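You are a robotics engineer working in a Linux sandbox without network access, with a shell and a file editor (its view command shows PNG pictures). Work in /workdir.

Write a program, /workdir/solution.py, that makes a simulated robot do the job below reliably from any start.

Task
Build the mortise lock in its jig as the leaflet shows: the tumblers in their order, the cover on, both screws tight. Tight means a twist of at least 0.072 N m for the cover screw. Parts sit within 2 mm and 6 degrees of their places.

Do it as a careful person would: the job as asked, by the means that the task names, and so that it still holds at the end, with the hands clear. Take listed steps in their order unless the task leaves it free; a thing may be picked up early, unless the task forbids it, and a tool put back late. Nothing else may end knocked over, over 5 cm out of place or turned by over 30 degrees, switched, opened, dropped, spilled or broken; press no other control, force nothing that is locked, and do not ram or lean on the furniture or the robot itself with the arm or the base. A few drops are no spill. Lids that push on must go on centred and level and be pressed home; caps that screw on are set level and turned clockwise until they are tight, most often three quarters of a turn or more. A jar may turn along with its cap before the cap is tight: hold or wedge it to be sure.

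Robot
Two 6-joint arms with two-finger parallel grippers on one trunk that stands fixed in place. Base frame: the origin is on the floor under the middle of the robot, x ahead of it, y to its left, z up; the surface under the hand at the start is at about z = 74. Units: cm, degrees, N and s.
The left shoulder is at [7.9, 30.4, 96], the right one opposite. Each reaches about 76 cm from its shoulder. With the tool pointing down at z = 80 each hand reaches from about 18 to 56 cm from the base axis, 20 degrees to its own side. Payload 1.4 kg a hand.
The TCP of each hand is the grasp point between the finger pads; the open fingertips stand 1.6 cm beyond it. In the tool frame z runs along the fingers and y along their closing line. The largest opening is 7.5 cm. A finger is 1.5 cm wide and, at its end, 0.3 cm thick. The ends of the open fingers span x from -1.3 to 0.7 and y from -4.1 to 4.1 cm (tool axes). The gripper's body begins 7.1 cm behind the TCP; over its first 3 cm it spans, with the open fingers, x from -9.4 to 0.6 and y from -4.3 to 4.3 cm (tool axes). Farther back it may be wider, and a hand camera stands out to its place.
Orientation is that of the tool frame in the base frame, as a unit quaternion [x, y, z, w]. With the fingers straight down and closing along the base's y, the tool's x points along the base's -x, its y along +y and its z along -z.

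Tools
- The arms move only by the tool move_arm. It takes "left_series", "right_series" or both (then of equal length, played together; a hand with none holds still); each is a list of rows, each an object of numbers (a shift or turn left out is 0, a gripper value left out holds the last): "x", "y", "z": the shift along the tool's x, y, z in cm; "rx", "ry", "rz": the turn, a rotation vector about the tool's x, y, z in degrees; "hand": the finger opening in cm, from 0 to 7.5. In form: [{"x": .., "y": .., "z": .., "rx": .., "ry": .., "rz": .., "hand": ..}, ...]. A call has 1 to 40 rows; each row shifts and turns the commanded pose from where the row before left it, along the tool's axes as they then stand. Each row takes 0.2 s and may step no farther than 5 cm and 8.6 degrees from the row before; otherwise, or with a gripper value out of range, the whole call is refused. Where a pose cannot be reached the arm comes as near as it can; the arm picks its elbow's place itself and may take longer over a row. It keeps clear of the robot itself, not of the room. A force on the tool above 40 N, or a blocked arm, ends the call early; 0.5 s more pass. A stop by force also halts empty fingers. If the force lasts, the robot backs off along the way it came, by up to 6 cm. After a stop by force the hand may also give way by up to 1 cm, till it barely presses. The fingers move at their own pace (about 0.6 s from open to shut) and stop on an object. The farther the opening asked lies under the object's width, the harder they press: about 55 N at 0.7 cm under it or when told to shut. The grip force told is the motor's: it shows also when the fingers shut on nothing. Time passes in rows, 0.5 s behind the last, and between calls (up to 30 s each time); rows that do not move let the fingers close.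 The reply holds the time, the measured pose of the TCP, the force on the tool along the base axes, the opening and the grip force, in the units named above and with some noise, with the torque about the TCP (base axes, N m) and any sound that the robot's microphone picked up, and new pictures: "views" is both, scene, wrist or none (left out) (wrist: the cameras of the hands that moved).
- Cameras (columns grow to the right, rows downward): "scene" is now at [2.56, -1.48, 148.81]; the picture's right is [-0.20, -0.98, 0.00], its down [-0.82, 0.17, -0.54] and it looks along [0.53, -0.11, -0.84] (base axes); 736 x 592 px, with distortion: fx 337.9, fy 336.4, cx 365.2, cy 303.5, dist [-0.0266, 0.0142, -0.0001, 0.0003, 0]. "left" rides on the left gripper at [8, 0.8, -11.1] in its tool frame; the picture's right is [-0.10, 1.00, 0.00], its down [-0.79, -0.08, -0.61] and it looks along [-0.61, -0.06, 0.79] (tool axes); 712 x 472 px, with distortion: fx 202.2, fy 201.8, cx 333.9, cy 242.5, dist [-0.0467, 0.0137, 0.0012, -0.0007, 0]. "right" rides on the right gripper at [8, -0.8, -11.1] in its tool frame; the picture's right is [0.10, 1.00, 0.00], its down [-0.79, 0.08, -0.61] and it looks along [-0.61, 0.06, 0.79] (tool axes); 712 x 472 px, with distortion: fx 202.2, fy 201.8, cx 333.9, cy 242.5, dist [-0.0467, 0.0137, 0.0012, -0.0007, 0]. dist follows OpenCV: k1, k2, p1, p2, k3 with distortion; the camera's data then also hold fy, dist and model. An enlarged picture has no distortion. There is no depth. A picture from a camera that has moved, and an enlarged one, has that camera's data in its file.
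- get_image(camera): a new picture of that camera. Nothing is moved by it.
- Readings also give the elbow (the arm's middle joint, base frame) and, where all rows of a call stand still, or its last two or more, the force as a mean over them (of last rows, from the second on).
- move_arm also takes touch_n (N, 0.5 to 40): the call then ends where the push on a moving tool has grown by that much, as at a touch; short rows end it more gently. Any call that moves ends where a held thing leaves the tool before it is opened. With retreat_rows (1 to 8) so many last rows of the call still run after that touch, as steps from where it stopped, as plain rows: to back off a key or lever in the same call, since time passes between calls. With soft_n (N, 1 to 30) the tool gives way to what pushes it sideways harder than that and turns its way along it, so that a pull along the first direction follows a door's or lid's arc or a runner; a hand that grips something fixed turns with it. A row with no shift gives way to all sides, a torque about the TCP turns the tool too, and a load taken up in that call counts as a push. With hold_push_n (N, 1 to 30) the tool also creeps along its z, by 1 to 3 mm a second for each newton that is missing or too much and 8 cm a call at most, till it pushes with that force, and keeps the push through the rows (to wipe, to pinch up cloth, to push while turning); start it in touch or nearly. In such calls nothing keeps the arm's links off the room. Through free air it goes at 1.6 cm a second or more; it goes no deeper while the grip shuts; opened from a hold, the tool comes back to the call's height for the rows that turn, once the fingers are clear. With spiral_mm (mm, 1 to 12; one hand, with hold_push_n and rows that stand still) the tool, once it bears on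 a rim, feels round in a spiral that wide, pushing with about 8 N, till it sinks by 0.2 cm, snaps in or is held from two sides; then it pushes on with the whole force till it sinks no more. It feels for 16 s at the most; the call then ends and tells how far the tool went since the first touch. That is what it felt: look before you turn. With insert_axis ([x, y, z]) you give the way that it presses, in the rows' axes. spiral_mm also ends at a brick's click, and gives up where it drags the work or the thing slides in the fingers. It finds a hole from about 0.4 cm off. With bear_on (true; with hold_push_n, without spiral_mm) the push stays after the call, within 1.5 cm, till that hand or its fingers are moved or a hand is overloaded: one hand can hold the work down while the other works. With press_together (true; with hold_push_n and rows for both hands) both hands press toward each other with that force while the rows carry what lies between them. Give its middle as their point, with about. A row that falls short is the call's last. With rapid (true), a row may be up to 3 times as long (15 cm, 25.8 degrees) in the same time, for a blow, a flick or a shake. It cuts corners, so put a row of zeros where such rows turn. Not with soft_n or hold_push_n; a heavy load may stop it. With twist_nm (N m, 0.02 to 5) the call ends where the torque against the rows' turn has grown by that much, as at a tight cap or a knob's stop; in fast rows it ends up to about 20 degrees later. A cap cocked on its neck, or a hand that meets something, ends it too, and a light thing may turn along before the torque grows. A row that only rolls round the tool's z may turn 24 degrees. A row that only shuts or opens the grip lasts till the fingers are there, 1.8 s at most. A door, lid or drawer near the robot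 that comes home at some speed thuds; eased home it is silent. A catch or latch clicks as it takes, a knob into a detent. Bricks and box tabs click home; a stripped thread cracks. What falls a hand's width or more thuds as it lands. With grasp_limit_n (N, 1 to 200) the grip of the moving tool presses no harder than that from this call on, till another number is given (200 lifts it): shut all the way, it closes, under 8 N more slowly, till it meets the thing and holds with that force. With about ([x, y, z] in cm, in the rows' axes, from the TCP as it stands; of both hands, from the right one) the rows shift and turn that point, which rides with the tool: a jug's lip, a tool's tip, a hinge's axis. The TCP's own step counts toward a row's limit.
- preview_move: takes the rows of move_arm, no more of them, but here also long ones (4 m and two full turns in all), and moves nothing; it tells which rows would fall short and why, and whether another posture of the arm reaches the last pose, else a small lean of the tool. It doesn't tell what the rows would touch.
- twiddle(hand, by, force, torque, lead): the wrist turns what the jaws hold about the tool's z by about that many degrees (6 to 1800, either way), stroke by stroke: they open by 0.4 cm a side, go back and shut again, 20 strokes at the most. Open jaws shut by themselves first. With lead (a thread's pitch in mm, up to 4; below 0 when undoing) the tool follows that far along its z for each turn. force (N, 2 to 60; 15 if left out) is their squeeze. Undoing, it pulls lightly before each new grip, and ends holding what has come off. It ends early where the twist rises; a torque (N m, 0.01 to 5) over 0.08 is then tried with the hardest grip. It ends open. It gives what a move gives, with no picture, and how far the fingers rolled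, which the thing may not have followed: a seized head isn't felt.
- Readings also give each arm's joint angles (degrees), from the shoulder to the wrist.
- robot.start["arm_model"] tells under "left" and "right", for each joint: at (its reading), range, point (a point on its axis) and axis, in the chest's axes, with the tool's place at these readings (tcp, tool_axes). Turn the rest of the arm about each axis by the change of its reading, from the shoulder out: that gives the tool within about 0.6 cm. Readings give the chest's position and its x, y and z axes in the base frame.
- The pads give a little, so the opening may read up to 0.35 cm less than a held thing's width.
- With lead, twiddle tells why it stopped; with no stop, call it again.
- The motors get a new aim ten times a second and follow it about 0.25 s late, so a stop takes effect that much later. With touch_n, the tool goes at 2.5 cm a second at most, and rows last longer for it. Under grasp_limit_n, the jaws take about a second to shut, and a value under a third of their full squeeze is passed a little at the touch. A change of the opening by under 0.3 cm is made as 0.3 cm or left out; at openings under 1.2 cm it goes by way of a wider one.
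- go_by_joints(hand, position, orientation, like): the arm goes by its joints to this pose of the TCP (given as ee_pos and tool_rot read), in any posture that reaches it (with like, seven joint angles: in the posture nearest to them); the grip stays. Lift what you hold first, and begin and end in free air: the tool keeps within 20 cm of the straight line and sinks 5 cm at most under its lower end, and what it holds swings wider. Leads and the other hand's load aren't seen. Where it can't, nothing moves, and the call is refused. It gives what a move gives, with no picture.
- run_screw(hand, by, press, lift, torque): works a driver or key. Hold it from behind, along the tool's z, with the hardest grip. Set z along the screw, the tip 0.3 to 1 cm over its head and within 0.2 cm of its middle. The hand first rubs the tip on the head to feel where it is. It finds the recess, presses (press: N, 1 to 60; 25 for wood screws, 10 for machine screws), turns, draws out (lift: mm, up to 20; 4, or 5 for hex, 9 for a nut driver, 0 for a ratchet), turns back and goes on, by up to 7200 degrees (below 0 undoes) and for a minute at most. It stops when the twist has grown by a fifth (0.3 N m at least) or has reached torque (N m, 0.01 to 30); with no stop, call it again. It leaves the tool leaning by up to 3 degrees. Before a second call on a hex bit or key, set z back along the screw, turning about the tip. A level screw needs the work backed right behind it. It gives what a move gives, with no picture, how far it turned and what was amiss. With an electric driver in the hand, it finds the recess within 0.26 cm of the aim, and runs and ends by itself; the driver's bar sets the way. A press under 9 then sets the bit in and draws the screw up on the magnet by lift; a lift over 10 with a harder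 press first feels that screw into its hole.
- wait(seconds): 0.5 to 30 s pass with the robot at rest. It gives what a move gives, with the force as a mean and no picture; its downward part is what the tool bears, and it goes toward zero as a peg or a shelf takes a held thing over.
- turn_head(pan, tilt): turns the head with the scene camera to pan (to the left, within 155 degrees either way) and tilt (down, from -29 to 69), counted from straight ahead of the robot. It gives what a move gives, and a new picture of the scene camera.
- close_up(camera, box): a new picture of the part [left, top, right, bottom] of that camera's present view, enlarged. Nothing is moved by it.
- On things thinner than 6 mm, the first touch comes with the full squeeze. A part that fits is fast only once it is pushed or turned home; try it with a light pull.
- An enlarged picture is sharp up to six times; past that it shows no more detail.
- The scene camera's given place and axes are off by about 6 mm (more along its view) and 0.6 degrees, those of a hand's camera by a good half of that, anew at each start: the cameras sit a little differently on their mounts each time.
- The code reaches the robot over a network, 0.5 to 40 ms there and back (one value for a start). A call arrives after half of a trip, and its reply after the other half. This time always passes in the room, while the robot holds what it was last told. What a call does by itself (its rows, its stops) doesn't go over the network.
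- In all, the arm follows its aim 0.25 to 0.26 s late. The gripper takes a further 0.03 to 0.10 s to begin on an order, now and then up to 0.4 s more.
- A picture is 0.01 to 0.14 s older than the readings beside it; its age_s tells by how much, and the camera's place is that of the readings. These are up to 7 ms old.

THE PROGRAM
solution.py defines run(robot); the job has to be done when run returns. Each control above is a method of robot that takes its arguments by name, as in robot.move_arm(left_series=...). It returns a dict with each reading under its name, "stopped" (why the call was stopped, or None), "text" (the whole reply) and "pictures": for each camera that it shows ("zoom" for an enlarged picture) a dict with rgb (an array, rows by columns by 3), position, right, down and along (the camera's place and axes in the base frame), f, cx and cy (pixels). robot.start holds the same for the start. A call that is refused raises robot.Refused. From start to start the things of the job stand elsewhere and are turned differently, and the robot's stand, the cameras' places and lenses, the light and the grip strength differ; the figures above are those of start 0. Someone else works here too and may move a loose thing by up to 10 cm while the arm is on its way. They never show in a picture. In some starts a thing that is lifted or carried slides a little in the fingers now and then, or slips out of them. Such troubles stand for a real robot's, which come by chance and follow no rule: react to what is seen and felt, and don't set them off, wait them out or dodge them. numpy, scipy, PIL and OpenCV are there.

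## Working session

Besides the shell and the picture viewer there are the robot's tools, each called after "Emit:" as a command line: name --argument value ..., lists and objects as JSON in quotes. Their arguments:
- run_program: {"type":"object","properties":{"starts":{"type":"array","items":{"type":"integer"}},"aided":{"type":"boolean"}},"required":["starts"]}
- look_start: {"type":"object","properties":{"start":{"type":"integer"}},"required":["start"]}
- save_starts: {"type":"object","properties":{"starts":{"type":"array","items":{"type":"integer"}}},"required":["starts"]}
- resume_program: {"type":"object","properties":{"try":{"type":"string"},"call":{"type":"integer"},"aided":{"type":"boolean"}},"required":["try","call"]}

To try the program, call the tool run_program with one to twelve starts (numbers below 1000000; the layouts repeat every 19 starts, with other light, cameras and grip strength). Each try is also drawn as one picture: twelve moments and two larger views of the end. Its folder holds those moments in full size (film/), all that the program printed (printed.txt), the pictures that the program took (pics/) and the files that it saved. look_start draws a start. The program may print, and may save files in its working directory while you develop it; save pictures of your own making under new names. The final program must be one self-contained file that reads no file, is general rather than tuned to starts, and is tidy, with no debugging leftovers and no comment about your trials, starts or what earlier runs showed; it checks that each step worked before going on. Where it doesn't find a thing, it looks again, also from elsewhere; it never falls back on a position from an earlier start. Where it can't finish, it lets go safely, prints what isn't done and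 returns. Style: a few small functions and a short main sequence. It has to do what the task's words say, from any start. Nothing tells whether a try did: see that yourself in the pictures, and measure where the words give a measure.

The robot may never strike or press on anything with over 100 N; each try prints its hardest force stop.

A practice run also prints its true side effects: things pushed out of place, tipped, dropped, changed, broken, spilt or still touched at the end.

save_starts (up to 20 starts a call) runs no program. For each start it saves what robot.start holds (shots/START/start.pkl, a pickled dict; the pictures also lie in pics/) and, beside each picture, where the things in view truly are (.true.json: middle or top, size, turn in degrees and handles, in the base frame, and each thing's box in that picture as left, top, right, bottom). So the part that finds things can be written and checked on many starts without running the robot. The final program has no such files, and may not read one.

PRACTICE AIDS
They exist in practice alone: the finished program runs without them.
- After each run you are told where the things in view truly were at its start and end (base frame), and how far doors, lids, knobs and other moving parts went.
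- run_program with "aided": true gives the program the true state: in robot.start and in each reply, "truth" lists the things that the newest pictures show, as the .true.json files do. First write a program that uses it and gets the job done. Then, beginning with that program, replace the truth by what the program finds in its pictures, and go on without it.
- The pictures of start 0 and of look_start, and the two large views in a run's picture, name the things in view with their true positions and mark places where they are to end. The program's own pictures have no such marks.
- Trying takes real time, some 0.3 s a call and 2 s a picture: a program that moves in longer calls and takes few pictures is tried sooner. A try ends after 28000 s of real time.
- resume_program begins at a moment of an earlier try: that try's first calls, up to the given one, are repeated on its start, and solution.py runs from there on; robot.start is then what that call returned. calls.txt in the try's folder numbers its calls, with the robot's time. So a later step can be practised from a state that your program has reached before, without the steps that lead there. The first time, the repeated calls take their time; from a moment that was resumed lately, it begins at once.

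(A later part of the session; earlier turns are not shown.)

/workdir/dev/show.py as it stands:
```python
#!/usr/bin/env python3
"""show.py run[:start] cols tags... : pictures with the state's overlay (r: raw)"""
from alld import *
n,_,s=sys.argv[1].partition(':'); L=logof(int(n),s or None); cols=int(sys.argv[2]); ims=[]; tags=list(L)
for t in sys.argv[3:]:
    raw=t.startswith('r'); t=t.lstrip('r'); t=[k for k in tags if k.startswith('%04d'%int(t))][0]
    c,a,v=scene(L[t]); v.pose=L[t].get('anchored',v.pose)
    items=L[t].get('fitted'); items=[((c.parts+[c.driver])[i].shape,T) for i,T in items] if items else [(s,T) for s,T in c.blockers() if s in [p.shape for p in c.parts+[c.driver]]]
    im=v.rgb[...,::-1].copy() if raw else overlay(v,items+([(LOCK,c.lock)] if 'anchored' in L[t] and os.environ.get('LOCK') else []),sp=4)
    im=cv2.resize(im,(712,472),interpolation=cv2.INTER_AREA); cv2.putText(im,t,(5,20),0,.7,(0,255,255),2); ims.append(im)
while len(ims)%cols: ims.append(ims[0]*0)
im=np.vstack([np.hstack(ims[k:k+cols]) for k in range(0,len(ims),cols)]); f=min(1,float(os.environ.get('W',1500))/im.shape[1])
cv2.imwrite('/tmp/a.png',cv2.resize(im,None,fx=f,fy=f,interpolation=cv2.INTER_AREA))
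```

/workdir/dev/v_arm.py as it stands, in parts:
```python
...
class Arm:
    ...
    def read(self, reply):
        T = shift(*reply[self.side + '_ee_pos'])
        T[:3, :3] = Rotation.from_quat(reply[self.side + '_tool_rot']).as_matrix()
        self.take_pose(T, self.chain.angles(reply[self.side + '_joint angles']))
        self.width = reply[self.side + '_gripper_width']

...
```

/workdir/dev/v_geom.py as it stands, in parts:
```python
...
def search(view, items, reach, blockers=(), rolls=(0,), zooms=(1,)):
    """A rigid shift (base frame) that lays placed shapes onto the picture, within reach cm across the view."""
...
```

```bash
cd /workdir/dev; ./lg 054_start84 "^left\|^right\| lock 0\|guesses" | sed -n '/=== driver/,$p' | cut -c1-420 | head -90
```

```text
784 ===== driver
786 refine 0786r q .82 [-.4 -.17 -.03 -.71 .1 .2 ]
788 refine 0788r q .82 [.09 .3 -.05 -.12 .09 .72]
791 grip 0 4.18 53.1
798 refine 0798r q .85 [.04 .01 .09 .19 -.49 .24]
803 post_observer h31 t-16 [-7. 12. 22.] own [ 2. -13. 16.]
804 refine 0804r q .82 [. -. .01 .54 .12 -.06]
806 settle 97,38,194 76,24,154
808 post_observer h-90 t45 [17. 24. 14.] own [ 3. -13. 17.]
810 refine 0807l,0810l q .79 [-.09 -.03 -.18 -1.1 -.17 -.38]
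810 refine 0807l,0810l q .79 [-.09 -.03 -.18 -1.1 -.17 -.38]
810 refine 0807l,0810l q .75 [-. -.05 .1 1.28 -.23 -. ]
810 refine 0807l,0810l q .82 [-.02 .02 .18 -.58 -1.52 . ]
810 refine 0807l,0810l q .83 [-.03 .03 -.05 -.82 -1.1 .01]
810 refine 0807l,0810l q .82 [-.02 .03 -.29 -1.2 -.92 .06]
810 refine 0807l,0810l q .83 [-.03 .03 -.3 -.53 -1. .02]
810 screw [-3.81 7.92 .85 -.53 -1. .02]
812 settle 18,19,15 20,1,46
813 drive False [-.03 -.12 -1.11] [-.18 .24 .84] [-.7, -3.5, 12.0]
816 refine 0816r q .83 [.06 -. .03 .98 .15 .68]
818 settle 36,7,145 51,8,147
820 post_observer h-150 t-14 [-9. 8. 23.] own [ 3. -13. 17.]
822 refine 0819l,0822l q .80 [-.17 -.21 -.07 -.51 -.15 -.96]
822 refine 0819l,0822l q .80 [-.17 -.21 -.07 -.51 -.15 -.96]
822 refine 0819l,0822l q .86 [-.02 .02 -.04 -.63 -.92 .01]
822 refine 0819l,0822l q .63 [-.03 -.01 .03 .7 -2.32 .06]
822 refine 0819l,0822l q .62 [-.02 . -.19 -.18 -1.66 .01]
822 refine 0819l,0822l q .43 [.08 .02 -.12 -.94 3.19 -.04]
822 refine 0819l,0822l q .63 [-.14 .12 -.3 -2.96 -3.56 -.02]
822 screw [-3.81 7.91 .36 -.63 -.92 .01]
825 settle 19,-2,35 0,9,6 26,16,59
826 drive True [-.03 -.21 -.58] [-.21 -.11 .48] [-1.4, -1.0, 12.1]
829 refine 0829r q .84 [.16 .07 .03 -.14 .19 1.8 ]
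831 settle 31,-5,140 52,2,107
833 post_observer h-90 t60 [14. 25. 14.] own [ 2. -13. 16.]
834 refine 0832l,0834l q .84 [-.27 .08 .17 -.29 -.2 -1.06]
834 refine 0832l,0834l q .84 [-.27 .08 .17 -.29 -.2 -1.06]
834 refine 0832l,0834l q .77 [-.06 .05 -.19 -1.94 -3.36 .05]
834 refine 0832l,0834l q .61 [-.12 .1 .12 -3.59 -5.14 -.02]
834 refine 0832l,0834l q .61 [-.12 .1 -.12 -4.13 -4.98 -.01]
834 refine 0832l,0834l q .43 [-.05 -.03 -.1 1.87 -.93 .02]
834 refine 0832l,0834l q .61 [-.16 .08 -.32 -6.54 -2.42 -.03]
834 screw [-3.81 7.92 .22 -1.94 -3.36 .05]
837 post_observer h-31 t30 [-9. 24. 19.] own [-3. -13. 16.]
838 refine 0838r q .79 [.2 -.18 -.2 -.12 .04 2.59]
840 settle 48,27,144 36,12,129
842 post_observer h10 t45 [-27. 13. 24.] own [-4. -13. 16.]
843 refine 0841l,0843l q .85 [.07 .18 .16 .39 .43 .05]
843 refine 0841l,0843l q .85 [.07 .18 .16 .39 .43 .05]
843 refine 0841l,0843l q .85 [.01 .05 .42 -2.69 .31 .03]
843 refine 0841l,0843l q .85 [.01 .07 .2 -2.81 -.29 -.02]
843 refine 0841l,0843l q .85 [. .09 -.03 -2.91 -.62 -.04]
843 refine 0841l,0843l q .85 [. .09 -.27 -3.34 -.85 -.07]
843 refine 0841l,0843l q .85 [-. .11 -.27 -2.24 -.94 -.04]
843 screw [3.81 -7.87 .85 -2.81 -.29 -.02]
846 settle 35,4,45 33,2,54 18,-2,28
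847 drive True [-.17 -.1 -.99] [-.31 .09 1.21] [-1.4, -2.6, 12.2]
850 refine 0850r q .82 [-.05 -.21 -.2 -.13 -.14 -1.89]
852 settle 16,-41,102 78,-24,158
854 post_observer h-70 t60 [4. 23. 12.] own [-3. -13. 17.]
855 refine 0853l,0855l q .83 [-.03 .24 .18 .25 .45 .07]
855 refine 0853l,0855l q .83 [-.03 .24 .18 .25 .45 .07]
855 refine 0853l,0855l q .86 [-.01 .06 -.04 -4.05 .15 -.03]
855 refine 0853l,0855l q .53 [-. .07 .05 -3.88 -.17 .01]
855 refine 0853l,0855l q .47 [-.01 -.02 -.06 -.46 .94 .05]
855 refine 0853l,0855l q .47 [. .03 -.26 -2.42 .5 -.01]
855 refine 0853l,0855l q .49 [-.03 -.11 -.39 .35 -1.15 .03]
855 screw [3.79 -7.9 .37 -4.05 .15 -.03]
858 refine 0858r q .82 [-.17 -.14 -.23 -.26 -.04 -.7 ]
858 refine rack q .84 [-.48 -.05 .09 -1.15 -.15 1.09]
863 settle -1,-27,78 15,-26,36 28,-39,105 29,-17,74
864 rack [-.12 -.11 4.12]
869 grip 7.5 7.48 .2
870 ===== end
```

```bash
cd /workdir/dev; ./lg 054_start84 "^left\|^right\| lock 0\|refine\|noted\|guesses\|grip" | sed -n '/^408/,/=== follower/p' | cut -c1-220 | head -60; ./show.py 54:84 3 168 176 187 188 196 197; ./lg 054_start84 xxx | grep -A3 "STOPPED" | cut -c1-600
```

```text
408 put_in:1620 < deliver:1785 < shift_part:1802 < fit_part:1817 < persist:1836 Setback('the spring does not go in')
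415 choose_move spring right w 1.2 pick h-2 t37 place h-0 t36 e107
418 seated False [-3.62 19.39 -.6 -.18 .67 -10.78]
418 spot spring True [44.37 10.08 75.06] yaw 169 down [-.01 -.01 -1. ]
418 choose_move spring right w 1.2 pick h-11 t29 place h-0 t30 e99
420 settle -3,4,13
421 at grasp [. .01 .1 ]
426 post_observer h-50 t44 [-3. 30. 25.] own [-13. -1. 7.]
431 settle 31,-5,37 31,15,43 21,6,39
440 settle 7,7,49 -2,0,12 20,19,41 28,-0,48 2,11,19 9,0,47 10,1,22
443 seated True [-.22 -.21 .21 -1.33 4.26 1.58]
448 seated True [-. .13 -.18 .09 1.08 .42]
448 ===== follower
700 STOPPED move_arm stopped in row 2 (right hand): the force on the tool passed its limit at 40 N (the readings are from after the stop); the commanded pose is now the measured one
700 BLOCKED clock: 1252.8
left_ee_pos: [10.51, 54.54, 101.23]
left_tool_rot: [-.637, .769, .021, .043]
--
704 STOPPED move_arm stopped in row 2 (right hand): the force on the tool passed its limit at 40 N (the readings are from after the stop); the commanded pose is now the measured one
704 BLOCKED clock: 1258.3
left_ee_pos: [10.52, 54.52, 101.24]
left_tool_rot: [-.637, .769, .021, .043]
--
753 STOPPED move_arm stopped in row 2 (right hand): the force on the tool passed its limit at 40 N (the readings are from after the stop); the commanded pose is now the measured one
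753 BLOCKED clock: 1342.6
left_ee_pos: [54.28, 2.96, 94.55]
left_tool_rot: [.621, .583, -.345, .395]Traceback (most recent call last):
  File "/workdir/dev/./show.py", line 6, in <module>
    raw=t.startswith('r'); t=t.lstrip('r'); t=[k for k in tags if k.startswith('%04d'%int(t))][0]
                                              ~~~~~~~~~~~~~~~~~~~~~~~~~~~~~~~~~~~~~~~~~~~~~~~~^^^
IndexError: list index out of range
```

View /tmp/a.png

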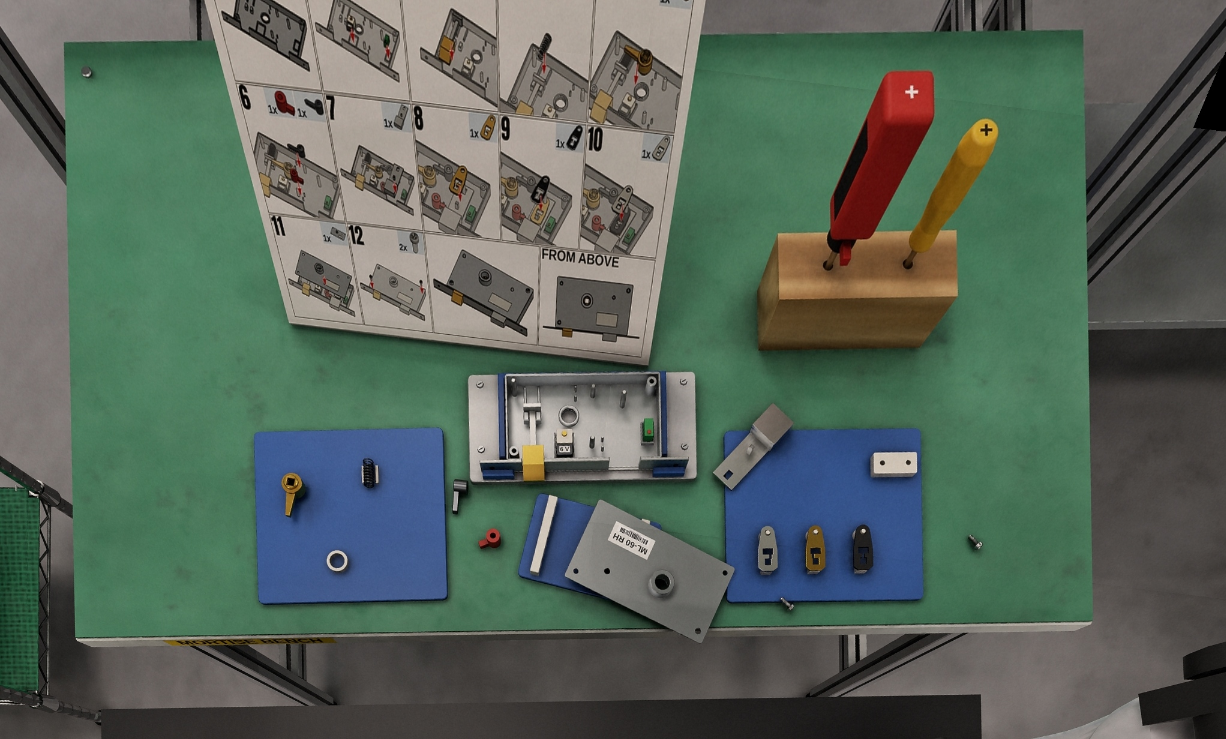

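```bash
cd /workdir/dev; ls ../runs/054_start84/p_01[5-9]* | xargs -n1 basename | tr '\n' ' '; ./show.py 54:84 3 161 163 168 177 187 188
```

```text
p_0151r.jpg p_0152l.jpg p_0156r.jpg p_0157l.jpg p_0161r.jpg p_0163r.jpg p_0165r.jpg p_0168l.jpg p_0177l.jpg p_0180l.jpg p_0181r.jpg p_0184l.jpg p_0185r.jpg p_0187l.jpg p_0188r.jpg p_0190l.jpg p_0191r.jpg p_0193l.jpg p_0194r.jpg p_0196l.jpg p_0197r.jpg 
```

View /tmp/a.png

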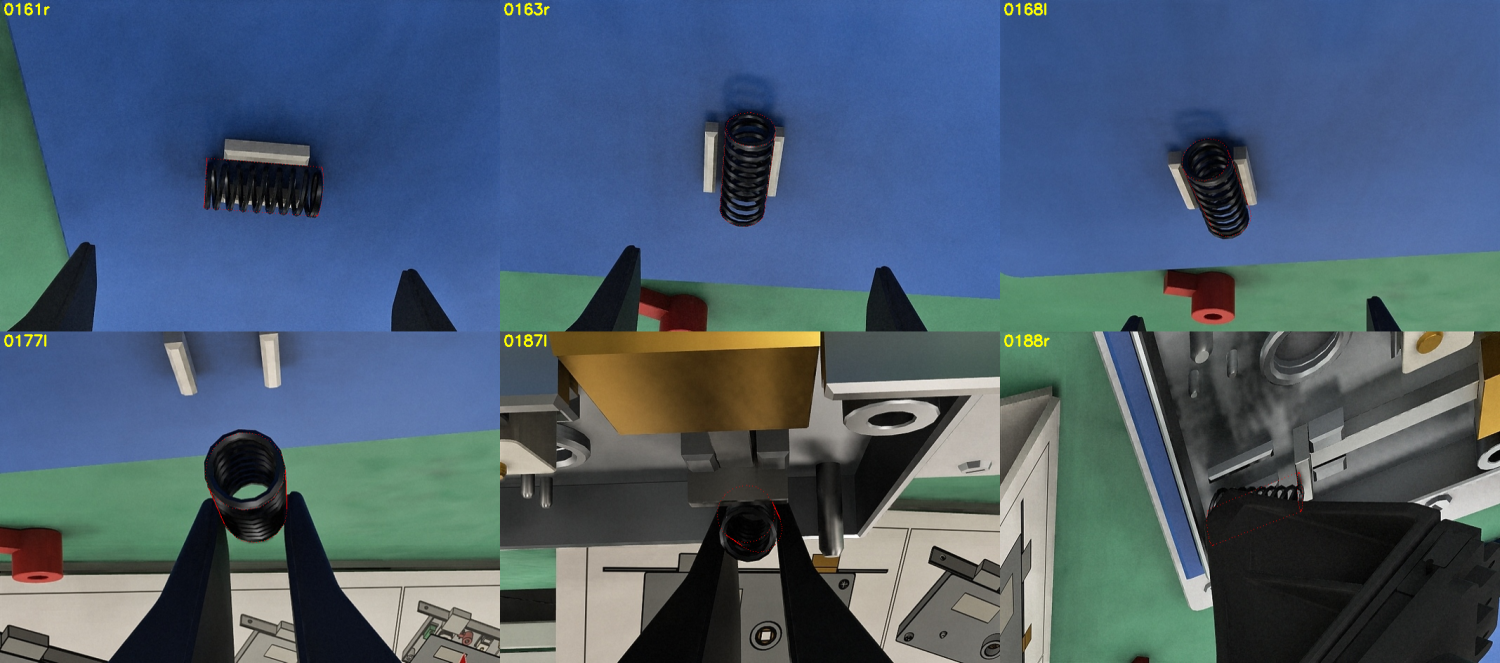

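```bash
cd /workdir/dev; cat v_case.py; ./show.py 54:84 3 r331 r332 r340 r341 r442 r443
```

```text
# ---------------------------------------------------------------- the lock
# The lock's frame lies in the middle of the case's floor: x to the back wall, y to the latch end, z up.

def rounded(x0, x1, y0, y1, r):
    middles = (x1 - r, y1 - r), (x0 + r, y1 - r), (x0 + r, y0 + r), (x1 - r, y0 + r)
    return [(x + r * np.cos(a), y + r * np.sin(a))
            for k, (x, y) in enumerate(middles) for a in np.linspace(k, k + 1, 4) * np.pi / 2]


def pocket(x, y, a, b, wall):
    return box(x - a - wall, x + a + wall, y - b - wall, y + b + wall, 0, 0.4), box(x - a, x + a, y - b, y + b, 0, 0.4)


def pin(x, y, r, height):
    return lathe(x, y, (r, 0), (r, height - 0.7 * r), (0.62 * r, height), sides=16)


SCREW_HOLES = (-3.8, 7.9), (3.8, -7.9)
CASE = Shape(
    box(-5.2, 4.9, -8.8, 8.8, -0.25, 0), box(4.65, 4.9, -8.8, 8.8, 0, 1.6),
    box(-4.9, 4.9, 8.55, 8.8, 0, 1.6), box(-4.9, 4.9, -8.8, -8.55, 0, 1.6),
    *[box(-4.9, -4.65, a, b, 0, 1.6) for a, b in ((-8.8, -6.35), (-2.85, 4.55), (7.05, 8.8))],
    *[box(-5.2, -4.9, a, b, -0.25, 1.83) for a, b in ((-11.8, -6.35), (-2.85, 4.55), (7.05, 11.8))],
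    pocket(-2.7, 2.2, 1.45, 0.95, 0.2), pocket(-1.2, -7.4, 1.05, 0.55, 0.17),
    (disc(1, 1.6, 1.2, 0, 0.25), disc(1, 1.6, 0.86, 0, 0.25)),
    *[box(0.2, 1.15, y - 0.3, y + 0.3, 0, 0.7) for y in (5.1, 6.5)],
    *[box(2.2, 4.2, y - 0.15, y + 0.15, 0, 0.35) for y in (5.0, 6.6)],
    *[(disc(x, y, 0.55, 0, 1.62), disc(x, y, 0.23, 0.5, 1.62)) for x, y in SCREW_HOLES],
    pin(3.7, 7.8, 0.3, 2.25), pin(2.2, -4.6, 0.3, 2.25), pin(3.4, -1.2, 0.3, 1.6), pin(-2.4, -1, 0.3, 1.6),
    *[pin(x, y, 0.145, 0.75) for x, y in ((-2.95, -2.2), (-1.85, -2.2), (2.85, 0.8), (3.95, 0.8))])
JIG = Shape(
    plate(rounded(-6.2, 6.2, -13.2, 13.2, 0.5), -1.05, -0.27),
    *[disc(x, y, 0.38, -0.27, -0.07, 8) for x in (-2.5, 5) for y in (-11.8, 11.8)], box(4.97, 5.77, -9.67, 9.67, -0.27, 0.5),
    *[box(-4, 5.77, s * 8.88, s * 9.67, -0.27, 0.5) for s in (-1, 1)],
    *[box(-6.02, -5.27, s * 8, s * 11.6, -0.27, 0.53) for s in (-1, 1)], colours='grey ' * 5 + 'blue')
```

View /tmp/a.png

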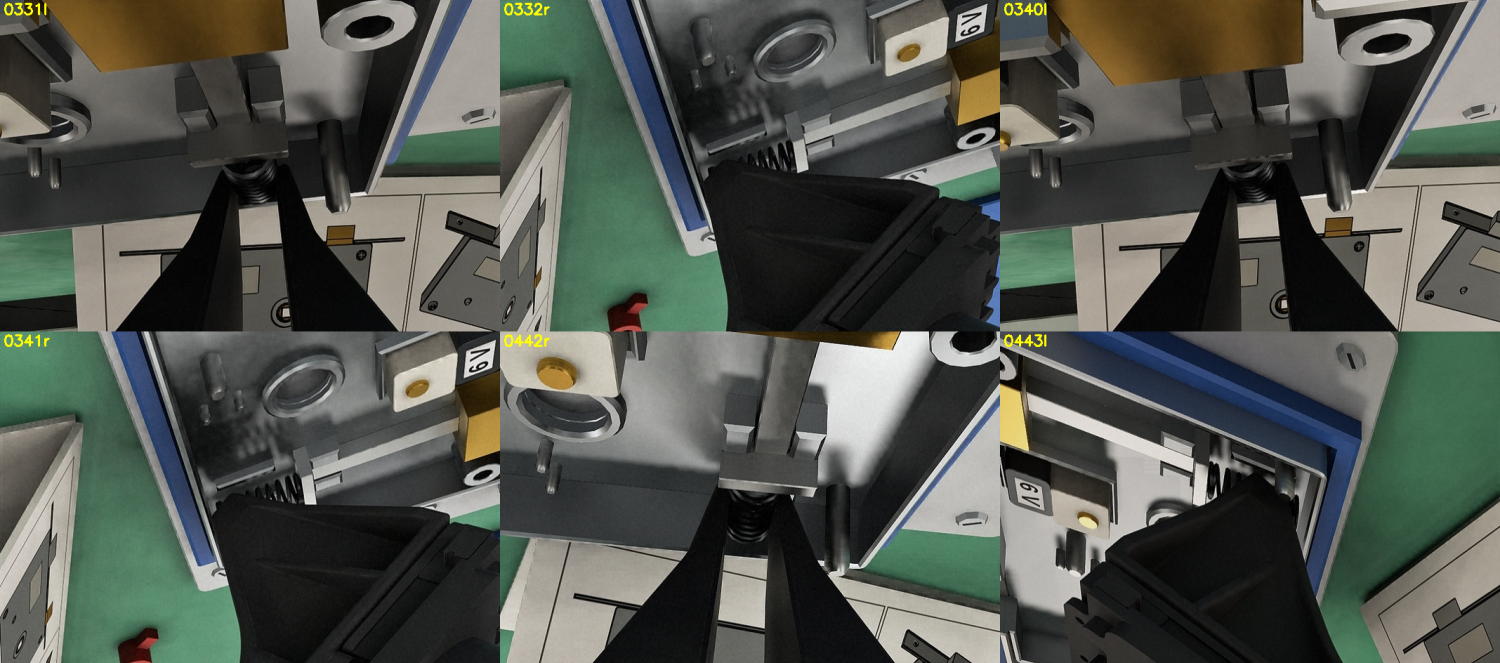

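```bash
cd /workdir/dev; cat > /tmp/q.py <<'EOF'
import glob,re,collections,sys
S=collections.defaultdict(list)
for d in sorted(glob.glob('/workdir/runs/04[4-9]_*')+glob.glob('/workdir/runs/05*_*')+glob.glob('/workdir/runs/06*_*')):
    try: L=open(d+'/log.txt').read().splitlines()
    except: continue
    cur=None; plan=None; held=False
    for l in L:
        m=re.search(r'choose_\w+ (.*?) (left|right) w (\S+) pick \S+ \S+ place (\S+) (\S+) (\S+)',l)
        if m: plan=m.groups(); held=False
        if 'at grasp' in l and plan: cur=[d[-11:],*plan[1:],l.split('at grasp')[1],[]]; S[plan[0]].append(cur); held=True
        m=re.search(r'seated (True|False) \[(.*)\]',l)
        if m and held and cur: cur[-1].append(m.group(2).split()[2]+('*' if m.group(1)=='True' else ''))
for k in sys.argv[1:]:
    print(k)
    for c in S[k]:
        if c[-1] : print(' ',*c[:-1],' '.join(c[-1]))
EOF
python3 /tmp/q.py spring motor follower
```

```text
spring
  048_start57 right 1.2 h-1 t42 e112  [ 0.06 -0.02  0.43] -0.05* -0.14*
  048_start59 left 1.2 h-0 t42 e71  [ 0.11 -0.05  0.06] -0.12* -0.02*
  048_start61 left 1.2 h-0 t36 e72  [0.1  0.02 0.23] -0.01* 0.05*
  048_start62 left 1.2 h-0 t42 e68  [ 0.05 -0.05  0.03] 0.47 0.61
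  048_start62 left 1.2 h-0 t42 e66  [-0.04 -0.07  0.13] 0.78 -0.01*
  048_start63 left 1.2 h0 t18 e82  [ 0.16 -0.    0.36] -0.02* -0.09*
  048_start64 left 1.2 h-0 t42 e81  [ 0.1  -0.05  0.15] -0.12* -0.05*
  053_start79 left 1.2 h1 t36 e75  [ 0.53 -0.11  0.35] -0.08* -0.07*
  054_start84 left 1.2 h-0 t42 e73  [ 0.35 -0.14  0.39] 0.89 0.92 0.77 0.72 0.82 0.77 0.81 0.81 0.86 0.83 0.78 0.86 0.68 0.75 0.69 0.22
  054_start84 left 1.2 h-0 t42 e73  [ 0.21 -0.12  0.17] 0.51 0.53 0.48 0.43 0.93 1.03 0.84 0.78 0.74 0.67 0.61 0.48 1.26 0.58 0.57 0.68
  054_start84 right 1.2 h-0 t30 e99  [0.   0.01 0.1 ] 0.21* -0.18*
  054_start85 right 1.2 h-0 t36 e75  [-0.02 -0.09  0.01] 0.33 0.29 0.2* 0.2* -0.29*
  054_start86 left 1.2 h1 t36 e47  [ 0.2  -0.09  0.24] -0.03* 0.* -0.23*
  054_start87 left 1.2 h-0 t24 e75  [-0.    0.02 -0.04] 0.42 0.32 0.41 0.46 0.45 0.38 0.26 0.17* -0.04*
  054_start98 left 1.2 h-0 t36 e74  [-0.05  0.05  0.02] 0.05* 0.02* -0.02* -0.37*
motor
  048_start57 left 1.8 h-1 t36 e61  [ 0.03 -0.01  0.01] 0.17* 0.11*
  048_start59 right 1.8 h-0 t36 e79  [-0.01  0.01  0.03] 0.09* 0.11*
  048_start62 right 1.8 h-0 t12 e78  [0.16 0.27 0.07] 0.11* 0.08*
  048_start63 left 1.8 h0 t6 e75  [-0.09  0.1  -0.05] 0.11* 0.08*
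  048_start64 left 1.8 h-0 t30 e73  [-0.08  0.01  0.05] 0.51 0.51 0.14* 0.12*
  053_start79 left 1.8 h1 t30 e76  [-0.01  0.04 -0.03] 0.27 0.27 0.28 0.27 0.29 0.28 0.28 0.27 0.27 0.27 0.26 0.26 0.28 0.28 0.27 0.27
  053_start79 left 1.8 h1 t30 e75  [-0.05 -0.03 -0.06] 0.12* 0.11*
  054_start84 right 1.8 h-0 t12 e98  [0.02 0.01 0.18] 0.11* 0.09*
  054_start85 right 1.8 h-0 t18 e76  [-0.06 -0.03 -0.  ] 0.14* 0.12*
  054_start86 right 1.8 h1 t30 e73  [-0.08 -0.09 -0.09] 0.4 0.4 0.4 0.39 0.52 0.41 0.41 0.41 0.41 0.42 0.41 0.41 0.42 0.41 0.4 0.41
  054_start86 right 1.8 h1 t30 e73  [ 0.02 -0.09  0.12] 0.5 0.17* 0.12*
  054_start87 left 1.8 h-0 t18 e80  [-0.02  0.03 -0.  ] 0.12* 0.09*
  054_start98 left 1.8 h-0 t30 e74  [-0.01 -0.03  0.09] 0.28* 0.1*
follower
  048_start57 right 2.27 h-59 t18 e84  [ 0.   -0.12  0.07] 0.38 0.52 0.25 0.26 0.57 0.57
  048_start57 right 2.27 h-74 t18 e80  [-0.12  0.12 -0.05] 0.09* 0.09*
  048_start59 left 2.27 h-73 t36 e52  [0.01 0.08 0.08] 0.36 0.07* 0.08*
  048_start61 left 2.27 h-58 t36 e73  [ 0.04  0.03 -0.02] 0.08* 0.07*
  048_start62 left 2.27 h-73 t48 e71  [ 0.07 -0.1   0.19] 0.08* 0.07*
  048_start63 left 2.27 h-73 t18 e78  [-0.07 -0.08 -0.01] 0.36 0.36 0.08* 0.08*
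  048_start64 left 2.27 h-88 t42 e62  [-0.04  0.05  0.08] 0.55 0.58 0.54 0.6 0.08* 0.07*
  053_start79 left 2.27 h-57 t36 e75  [ 0.02 -0.08 -0.02] 0.56 0.56 0.39 0.57 0.04* 0.08*
  054_start84 left 2.27 h-88 t42 e69  [-0.04  0.03  0.14] 0.1* 0.08*
  054_start85 right 2.27 h62 t24 e74  [ 0.12 -0.09  0.04] 0.22* 0.08*
  054_start86 right 2.27 h48 t36 e75  [-0.22  0.18 -0.02] 0.55 0.36 0.32* 0.35* 0.37 0.37
  054_start86 right 2.27 h48 t36 e74  [ 0.06 -0.03  0.17] 0.09* 0.08*
  054_start87 left 2.27 h-58 t24 e74  [ 0.03 -0.04  0.17] 0.37 0.36 0.38 0.38 0.56 0.37 0.5 0.49 0.16* 0.07*
  054_start98 left 2.27 h-58 t36 e76  [-0.04  0.02  0.02] 0.45 0.64 0.65 0.64 0.08* 0.08*
```

```bash
cd /workdir/dev; ./lg 054_start84 "^left_\|^right_[gjt]\| lock 0\|noted\|guesses" | sed -n '/=== left screw/,/=== driver/p' | cut -c1-250 | head -120
```

```text
683 ===== left screw
696 choose_move left screw right w .92 pick h73 t-30 place h-24 t50 e114
698 refine 0698r q .58 [-.07 .01 -. .1 -.02 1.98]
698 spot left screw True [23.61 -41.93 74.6 ] yaw 77 down [.99 . -.16]
698 choose_move left screw right w .92 pick h77 t-31 place h-24 t50 e114
700 STOPPED move_arm stopped in row 2 (right hand): the force on the tool passed its limit at 40 N (the readings are from after the stop); the commanded pose is now the measured one
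700 BLOCKED clock: 1252.8
right_ee_pos: [22.97, -41.0, 76.07]
right_ft_force: [-.6, .7, -.8]
right_ft_torque: [-.03, -.02, .0]
right_elbow: [21.41, -29.21, 118.71]
right joints allow a turn about the tool's z of: [90.0, -30.0]
chest position: [-.01,
700 follow:691 < press:751 < feel_for_screw:1448 < grasp:1459 < shift_part:1801 < fit_part:1817 < persist:1836 Setback('the right arm was stopped: stopped in row 2 (right hand): the force on the tool passed its limit at 
700 choose_move left screw right w .92 pick h77 t-31 place h-24 t50 e114
702 refine 0702r q .62 [.01 -.01 -. .02 -.01 .2 ]
702 spot left screw True [23.45 -41.95 74.57] yaw 69 down [.98 -. -.18]
702 choose_move left screw right w .92 pick h69 t-30 place h-24 t50 e114
704 STOPPED move_arm stopped in row 2 (right hand): the force on the tool passed its limit at 40 N (the readings are from after the stop); the commanded pose is now the measured one
704 BLOCKED clock: 1258.3
right_ee_pos: [22.8, -41.02, 76.24]
right_ft_force: [1.1, 1.4, -1.1]
right_ft_torque: [-.04, .03, .02]
right_elbow: [22.09, -29.79, 118.3]
right joints allow a turn about the tool's z of: [180.0, -40.0]
chest position: [-.01, -
704 follow:691 < press:751 < feel_for_screw:1448 < grasp:1459 < shift_part:1801 < fit_part:1817 < persist:1836 Setback('the right arm was stopped: stopped in row 2 (right hand): the force on the tool passed its limit at 
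704 choose_move left screw right w .92 pick h69 t-30 place h-24 t50 e114
706 refine 0706r q .60 [-.01 . -. .01 -. -.55]
706 spot left screw True [23.53 -42. 74.62] yaw 77 down [.98 . -.19]
706 choose_move left screw right w .92 pick h78 t-29 place h-24 t50 e114
708 ground 74.03319824422587 74.74892232291639
712 settle -15,-2,-2 4,1,-2
713 at grasp [.1 . .07]
714 grip 0 .79 30.3
716 refine 0716r q .78 [.01 .02 -.01 .09 -.33 .4 ]
718 post_observer h-90 t60 [14. 25. 14.] own [-14. 5. 2.]
720 refine 0719r,0720l q .82 [.12 -.04 -.01 .1 1.57 .44]
722 settle 25,-25,41 16,-0,33
724 refine 0723r,0724l q .81 [-.13 .04 .01 .54 .53 -.14]
725 settle 12,10,48
728 refine 0727r,0728l q .73 [.16 -.07 .01 -.36 1.45 .35]
728 seated True [-.01 -.05 .12 -.98 1.53 .58]
730 grip 1.39 1.39 .1
733 refine 0732r,0733l q .84 [-.03 .01 -.18 -.34 .85 -.87]
733 ===== right screw
733 choose_move right screw right w .92 pick h-48 t30 place h-40 t30 e145
735 refine 0735r q .60 [-.03 . -. .05 .07 -.77]
735 spot right screw True [43.65 -66.64 74.58] yaw -51 down [.98 . -.17]
735 choose_move right screw right w .92 pick h-51 t30 place h-40 t30 e145
737 ground 74.08018609308337 74.69347687745051
739 settle 
740 at grasp [.08 -.05 .11]
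741 grip 0 .77 41.6
743 refine 0743r q .81 [-.18 .18 .04 .72 .31 .67]
748 grip 1.77 1.77 .1
749 choose_move right screw right w .92 pick h-40 t-30 place h72 t50 e102
751 refine 0751r q .67 [-.03 .01 -. . .01 .29]
751 spot right screw True [32.74 -26.92 74.19] yaw -39 down [.99 -. -.13]
751 choose_move right screw right w .92 pick h-39 t-31 place h72 t52 e103
753 STOPPED move_arm stopped in row 2 (right hand): the force on the tool passed its limit at 40 N (the readings are from after the stop); the commanded pose is now the measured one
753 BLOCKED clock: 1342.6
right_ee_pos: [34.02, -27.36, 76.08]
right_ft_force: [.1, -.4, .3]
right_ft_torque: [.01, .02, .02]
right_elbow: [29.4, -33.3, 111.1]
right joints allow a turn about the tool's z of: [90.0, -150.0]
chest position: [-.01, -.01, 95.
753 follow:691 < press:751 < feel_for_screw:1448 < grasp:1459 < shift_part:1801 < fit_part:1817 < persist:1836 Setback('the right arm was stopped: stopped in row 2 (right hand): the force on the tool passed its limit at 
753 choose_move right screw right w .92 pick h-39 t-31 place h72 t52 e103
755 refine 0755r q .71 [-.05 . -. .04 .06 -3.71]
755 spot right screw True [32.71 -26.87 74.21] yaw -42 down [.99 -. -.13]
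755 choose_move right screw right w .92 pick h-42 t-32 place h72 t50 e102
757 ground 73.87102269048263 74.30271375024688
761 settle -11,-15,8 -2,3,-10
762 at grasp [-.07 .07 .04]
763 grip 0 .79 27.6
765 refine 0765r q .80 [.16 -.16 -.05 -3.36 -3.29 -.2 ]
767 post_observer h-110 t29 [-7. 21. 23.] own [-4. -14. 3.]
769 refine 0768r,0769l q .81 [.05 .14 -.04 -2.65 1.25 -.53]
771 settle 40,-3,34 20,-2,37
773 refine 0772r,0773l q .80 [-.03 -.11 .01 -1.53 -.12 -.29]
776 settle -0,6,29 32,3,34 21,-2,46
779 refine 0778r,0779l q .80 [. .01 -.01 -.32 -.56 .02]
779 seated True [-. .03 .27 .41 -.3 .24]
781 grip 1.39 1.39 .0
784 refine 0783r,0784l q .85 [-. .14 -.19 .37 -1.35 1.42]
784 ===== driver
```

```bash
cd /workdir/dev; ./lg 054_start98 "^left_\|^right_[gjt]\| lock 0\|noted\|guesses" | sed -n '/=== driver/,$p' | cut -c1-200 | head -130
```

```text
806 ===== driver
808 refine 0808r q .81 [-.38 -.75 .01 -.52 .22 -.3 ]
810 refine 0810r q .80 [.06 .09 -.07 -.01 -.34 -.09]
813 grip 0 4.19 51.2
820 refine 0820r q .82 [.41 .02 -.34 .1 -4.8 -.21]
824 post_observer h-30 t14 [-5. 21. 23.] own [-3. -12. 21.]
825 refine 0825r q .82 [-.01 -.02 .01 .13 -.09 .13]
827 settle 44,49,170 37,42,148
829 post_observer h90 t-15 [-14. 7. 28.] own [-3. -12. 21.]
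830 refine 0828l,0830l q .77 [-.29 .25 -.25 -1.69 -.14 -. ]
830 refine 0828l,0830l q .77 [-.29 .25 -.25 -1.69 -.14 -. ]
830 refine 0828l,0830l q .76 [. -.03 .33 2.19 .43 .02]
830 refine 0828l,0830l q .78 [-.02 -.01 .2 -.03 -.42 .01]
830 refine 0828l,0830l q .79 [-.04 .02 .02 -1.43 -1.02 -. ]
830 refine 0828l,0830l q .78 [-.04 .03 -.2 -1.9 -1.4 -.01]
830 refine 0828l,0830l q .80 [-.04 .01 -.22 -2.32 -.76 -.02]
830 screw [-3.83 7.88 .93 -2.32 -.76 -.01]
834 settle 17,-4,17 1,-5,37 -17,3,31 17,14,46
835 drive True [-.03 -.14 -.94] [-.37 .31 1.71] [-.7, -2.2, 11.4]
838 refine 0838r q .62 [.23 -.39 -.03 -.7 .09 6.87]
840 settle 33,-27,95 40,16,145
842 post_observer h-70 t44 [7. 28. 13.] own [-5. -12. 21.]
843 refine 0841l,0843l q .85 [-.2 .44 -.17 -.5 -.14 -.31]
843 refine 0841l,0843l q .77 [-.84 .78 .84 -.93 -1.02 .19]
843 refine 0841l,0843l q .86 [.02 -. -.04 -.19 -.06 .06]
843 refine 0841l,0843l q .84 [.02 . -.28 -.41 -.08 .05]
843 refine 0841l,0843l q .58 [-.15 .1 .03 -4.37 -6.32 .02]
843 refine 0841l,0843l q .59 [-.14 .1 -.2 -4.77 -6.74 .01]
843 refine 0841l,0843l q .60 [-.15 .09 -.21 -5.02 -6.44 .05]
843 screw [-3.78 7.89 .36 -.19 -.06 .06]
846 post_observer h-31 t31 [-9. 24. 19.] own [-7. -12. 20.]
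847 refine 0847r q .67 [.2 -.35 -.36 .07 -.73 6.59]
849 settle 75,47,156 35,14,130
851 post_observer h70 t-15 [-9. 9. 23.] own [-8. -10. 21.]
852 refine 0850l,0852l q .78 [-.09 .64 -.06 2.05 -1.85 -.05]
852 refine 0850l,0852l q .78 [-.09 .64 -.06 2.05 -1.85 -.05]
852 refine 0850l,0852l q .79 [.05 -.02 -.02 1.54 2.66 -.06]
852 refine 0850l,0852l q .85 [. .01 .04 -.71 .16 .01]
852 refine 0850l,0852l q .85 [-.03 .05 -.03 -2.14 -1.41 .03]
852 refine 0850l,0852l q .58 [-.04 .01 -.01 .55 -3.38 -.01]
852 refine 0850l,0852l q .86 [-.09 .12 -.07 -3.51 -2.47 -.01]
852 screw [3.75 -7.84 1.08 -3.51 -2.48 -. ]
864 settle 56,9,63 35,20,39 20,15,67 -9,-2,11 30,-6,20 13,1,67 19,17,35 4,15,27 29,6,44 4,-1,36 6,21,37 -0,-6,26
865 drive False [-.02 -.43 -1.38] [-.64 .51 -.1 ] [-.1, -.1, 8.1]
868 refine 0868r q .58 [-.02 -.78 .43 -4. 2.66 5.78]
872 settle 28,-23,282 8,-5,170 55,11,190 49,6,132
874 post_observer h-69 t60 [4. 28. 13.] own [-9. -10. 20.]
875 refine 0873l,0875l q .49 [.64 .25 .98 2.23 -2.6 -.01]
875 refine 0873l,0875l q .72 [-.47 1.17 .47 2.79 -4.91 -.07]
875 refine 0873l,0875l q .84 [. .04 -.09 -1.52 -.36 .01]
875 refine 0873l,0875l q .56 [-.02 -.01 -.04 1.51 -.68 .02]
875 refine 0873l,0875l q .55 [-.03 -. -.29 .43 -1.52 -.01]
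875 refine 0873l,0875l q .40 [-.08 .05 -.06 -2.58 -4.63 -.03]
875 refine 0873l,0875l q .59 [-.19 .21 -.16 -7.73 -3.28 -.2 ]
875 screw [3.81 -7.88 .31 -1.52 -.36 .01]
887 settle 52,8,95 45,4,50 33,14,87 -13,15,68 31,-18,48 34,11,86 26,-8,76 1,36,87 -13,20,64 -12,20,64 -12,17,62 -11,19,61
888 drive True [1.63 1.37 -.04] [1.84 -1.94 1.44] [-2.1, -.2, 15.7]
891 refine 0891r q .46 [-.22 -.27 .21 -1.36 1.47 1.67]
895 settle 60,-79,107 33,-33,96 54,-13,124 29,0,123
897 post_observer h69 t-15 [-16. 5. 28.] own [-8. -10. 20.]
898 refine 0896l,0898l q .31 [-.64 -.97 -.35 .74 .63 .14]
898 refine 0896l,0898l q .38 [-.85 1.82 1.13 -1.94 .24 -.33]
898 sight_bit:1703 < tighten:1722 < drive_screws:1828 < persist:1836 Setback('the bit is not to be seen')
899 grip 0 4.19 49.2
901 post_observer h-29 t29 [-9. 24. 19.] own [-8. -10. 20.]
902 refine 0902r q .49 [.15 .16 -.23 .49 .32 .5 ]
905 settle 94,35,199 77,26,174 32,2,112
907 post_observer h69 t-15 [-16. 5. 28.] own [-8. -10. 20.]
908 refine 0906l,0908l q .26 [-.54 -.97 -.87 .01 -.68 .06]
908 refine 0906l,0908l q .54 [-.91 -.99 -.43 -3.57 2.51 -.14]
908 sight_bit:1703 < tighten:1722 < drive_screws:1828 < persist:1836 Setback('the bit is not to be seen')
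909 grip 0 4.19 49.3
911 post_observer h-109 t45 [-6. 26. 18.] own [-9. -10. 20.]
912 refine 0912r q .49 [.07 .05 -.03 .21 .05 -.35]
914 settle 64,28,176 63,8,157
916 post_observer h70 t-15 [-16. 5. 27.] own [-8. -10. 21.]
917 refine 0915l,0917l q .37 [.12 .8 1.43 -2.04 .12 -.01]
917 refine 0915l,0917l q .36 [-1.47 -1.06 .36 -.93 .59 .09]
917 sight_bit:1703 < tighten:1722 < drive_screws:1828 < persist:1836 Setback('the bit is not to be seen')
918 grip 0 4.19 49.6
920 post_observer h-30 t30 [-9. 24. 19.] own [-9. -10. 20.]
921 refine 0921r q .48 [.17 -.34 -.03 -2.72 -1.12 1.06]
923 settle 67,14,184 34,4,144
925 post_observer h9 t45 [-23. 10. 20.] own [-8. -10. 21.]
926 refine 0924l,0926l q .27 [.2 -.88 -.3 -.94 . . ]
926 refine 0924l,0926l q .36 [-.78 -1.65 -.4 -1.69 1.06 .02]
926 sight_bit:1703 < tighten:1722 < drive_screws:1828 < persist:1836 Setback('the bit is not to be seen')
927 grip 0 4.19 49.3
930 post_observer h-30 t30 [-9. 24. 20.] own [-9. -10. 20.]
931 refine 0931r q .48 [.1 .03 -.04 -.14 -.33 -1.65]
933 settle 77,12,169 73,14,156
935 post_observer h70 t-15 [-15. 5. 28.] own [-8. -10. 21.]
936 refine 0934l,0936l q .43 [.08 -1.41 -.4 -1.01 -.04 .01]
936 refine 0934l,0936l q .30 [-1.72 -.01 .37 -1.29 .35 .12]
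936 sight_bit:1703 < tighten:1722 < drive_screws:1828 < persist:1836 Setback('the bit is not to be seen')
937 grip 0 4.19 49.5
939 post_observer h-30 t29 [-9. 24. 19.] own [-9. -11. 20.]
940 refine 0940r q .44 [-.06 -.01 . .11 -.15 -.86]
942 settle 80,38,220 48,-6,141
944 post_observer h70 t-14 [-16. 5. 27.] own [-8. -11. 21.]
945 refine 0943l,0945l q .44 [.34 -1.5 -.07 -1.05 .2 -.01]
945 refine 0943l,0945l q .30 [-1.44 -.08 .41 -.37 2.39 .76]
945 sight_bit:1703 < tighten:1722 < drive_screws:1828 < persist:1836 Setback('the bit is not to be seen')
946 grip 0 4.19 49.3
948 post_observer h-29 t30 [-9. 24. 19.] own [-8. -11. 20.]
949 refine 0949r q .44 [.01 .02 -. .06 -.18 -.24]
951 settle 70,28,185 55,20,131
953 post_observer h69 t-15 [-16. 5. 28.] own [-8. -11. 20.]
954 refine 0952l,0954l q .29 [-.09 -.57 .1 -1.66 .83 -.06]
954 refine 0952l,0954l q .30 [-1.29 -1.63 -.15 2.1 -.19 -.05]
954 sight_bit:1703 < tighten:1722 < drive_screws:1828 < persist:1836 Setback('the bit is not to be seen')
955 grip 0 4.19 50.2
957 post_observer h-29 t29 [-9. 24. 19.] own [-8. -11. 20.]
958 refine 0958r q .44 [.01 -. -. .07 -.09 .53]
961 settle 80,14,218 40,24,160 28,7,118
963 post_observer h70 t-15 [-16. 5. 28.] own [-8. -11. 20.]
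964 refine 0962l,0964l q .27 [.24 -.71 .15 -1.8 .55 -.03]
964 refine 0962l,0964l q .32 [-1.27 -1.44 .26 1.1 -.42 -.01]
964 sight_bit:1703 < tighten:1722 < drive_screws:1828 < persist:1836 Setback('the bit is not to be seen')
965 grip 0 4.19 50.2
967 post_observer h-30 t29 [-9. 24. 19.] own [-8. -11. 20.]
968 refine 0968r q .45 [-. .03 .01 -.16 .18 -.22]
971 settle 81,25,168 86,19,164 40,10,130
973 post_observer h69 t-14 [-15. 5. 28.] own [-8. -11. 20.]
974 refine 0972l,0974l q .27 [-.06 -.67 -.05 -1.75 -.25 . ]
974 refine 0972l,0974l q .33 [-1.33 -.21 .55 -.26 2.37 .61]
974 sight_bit:1703 < tighten:1722 < drive_screws:1828 < persist:1836 Setback('the bit is not to be seen')
974 ===== end
976 refine 0976r q .29 [-.08 -.01 .12 .21 1.1 -.19]
976 check_load:1493 < put_driver_back:1741 < stand_down:1852 < persist:1836 Setback('the driver is not in the fingers')
```

```bash
cd /workdir/dev; ./show.py 54:98 3 820 825 838 847 868 891 896 898 902
```

```text
(no output)
```

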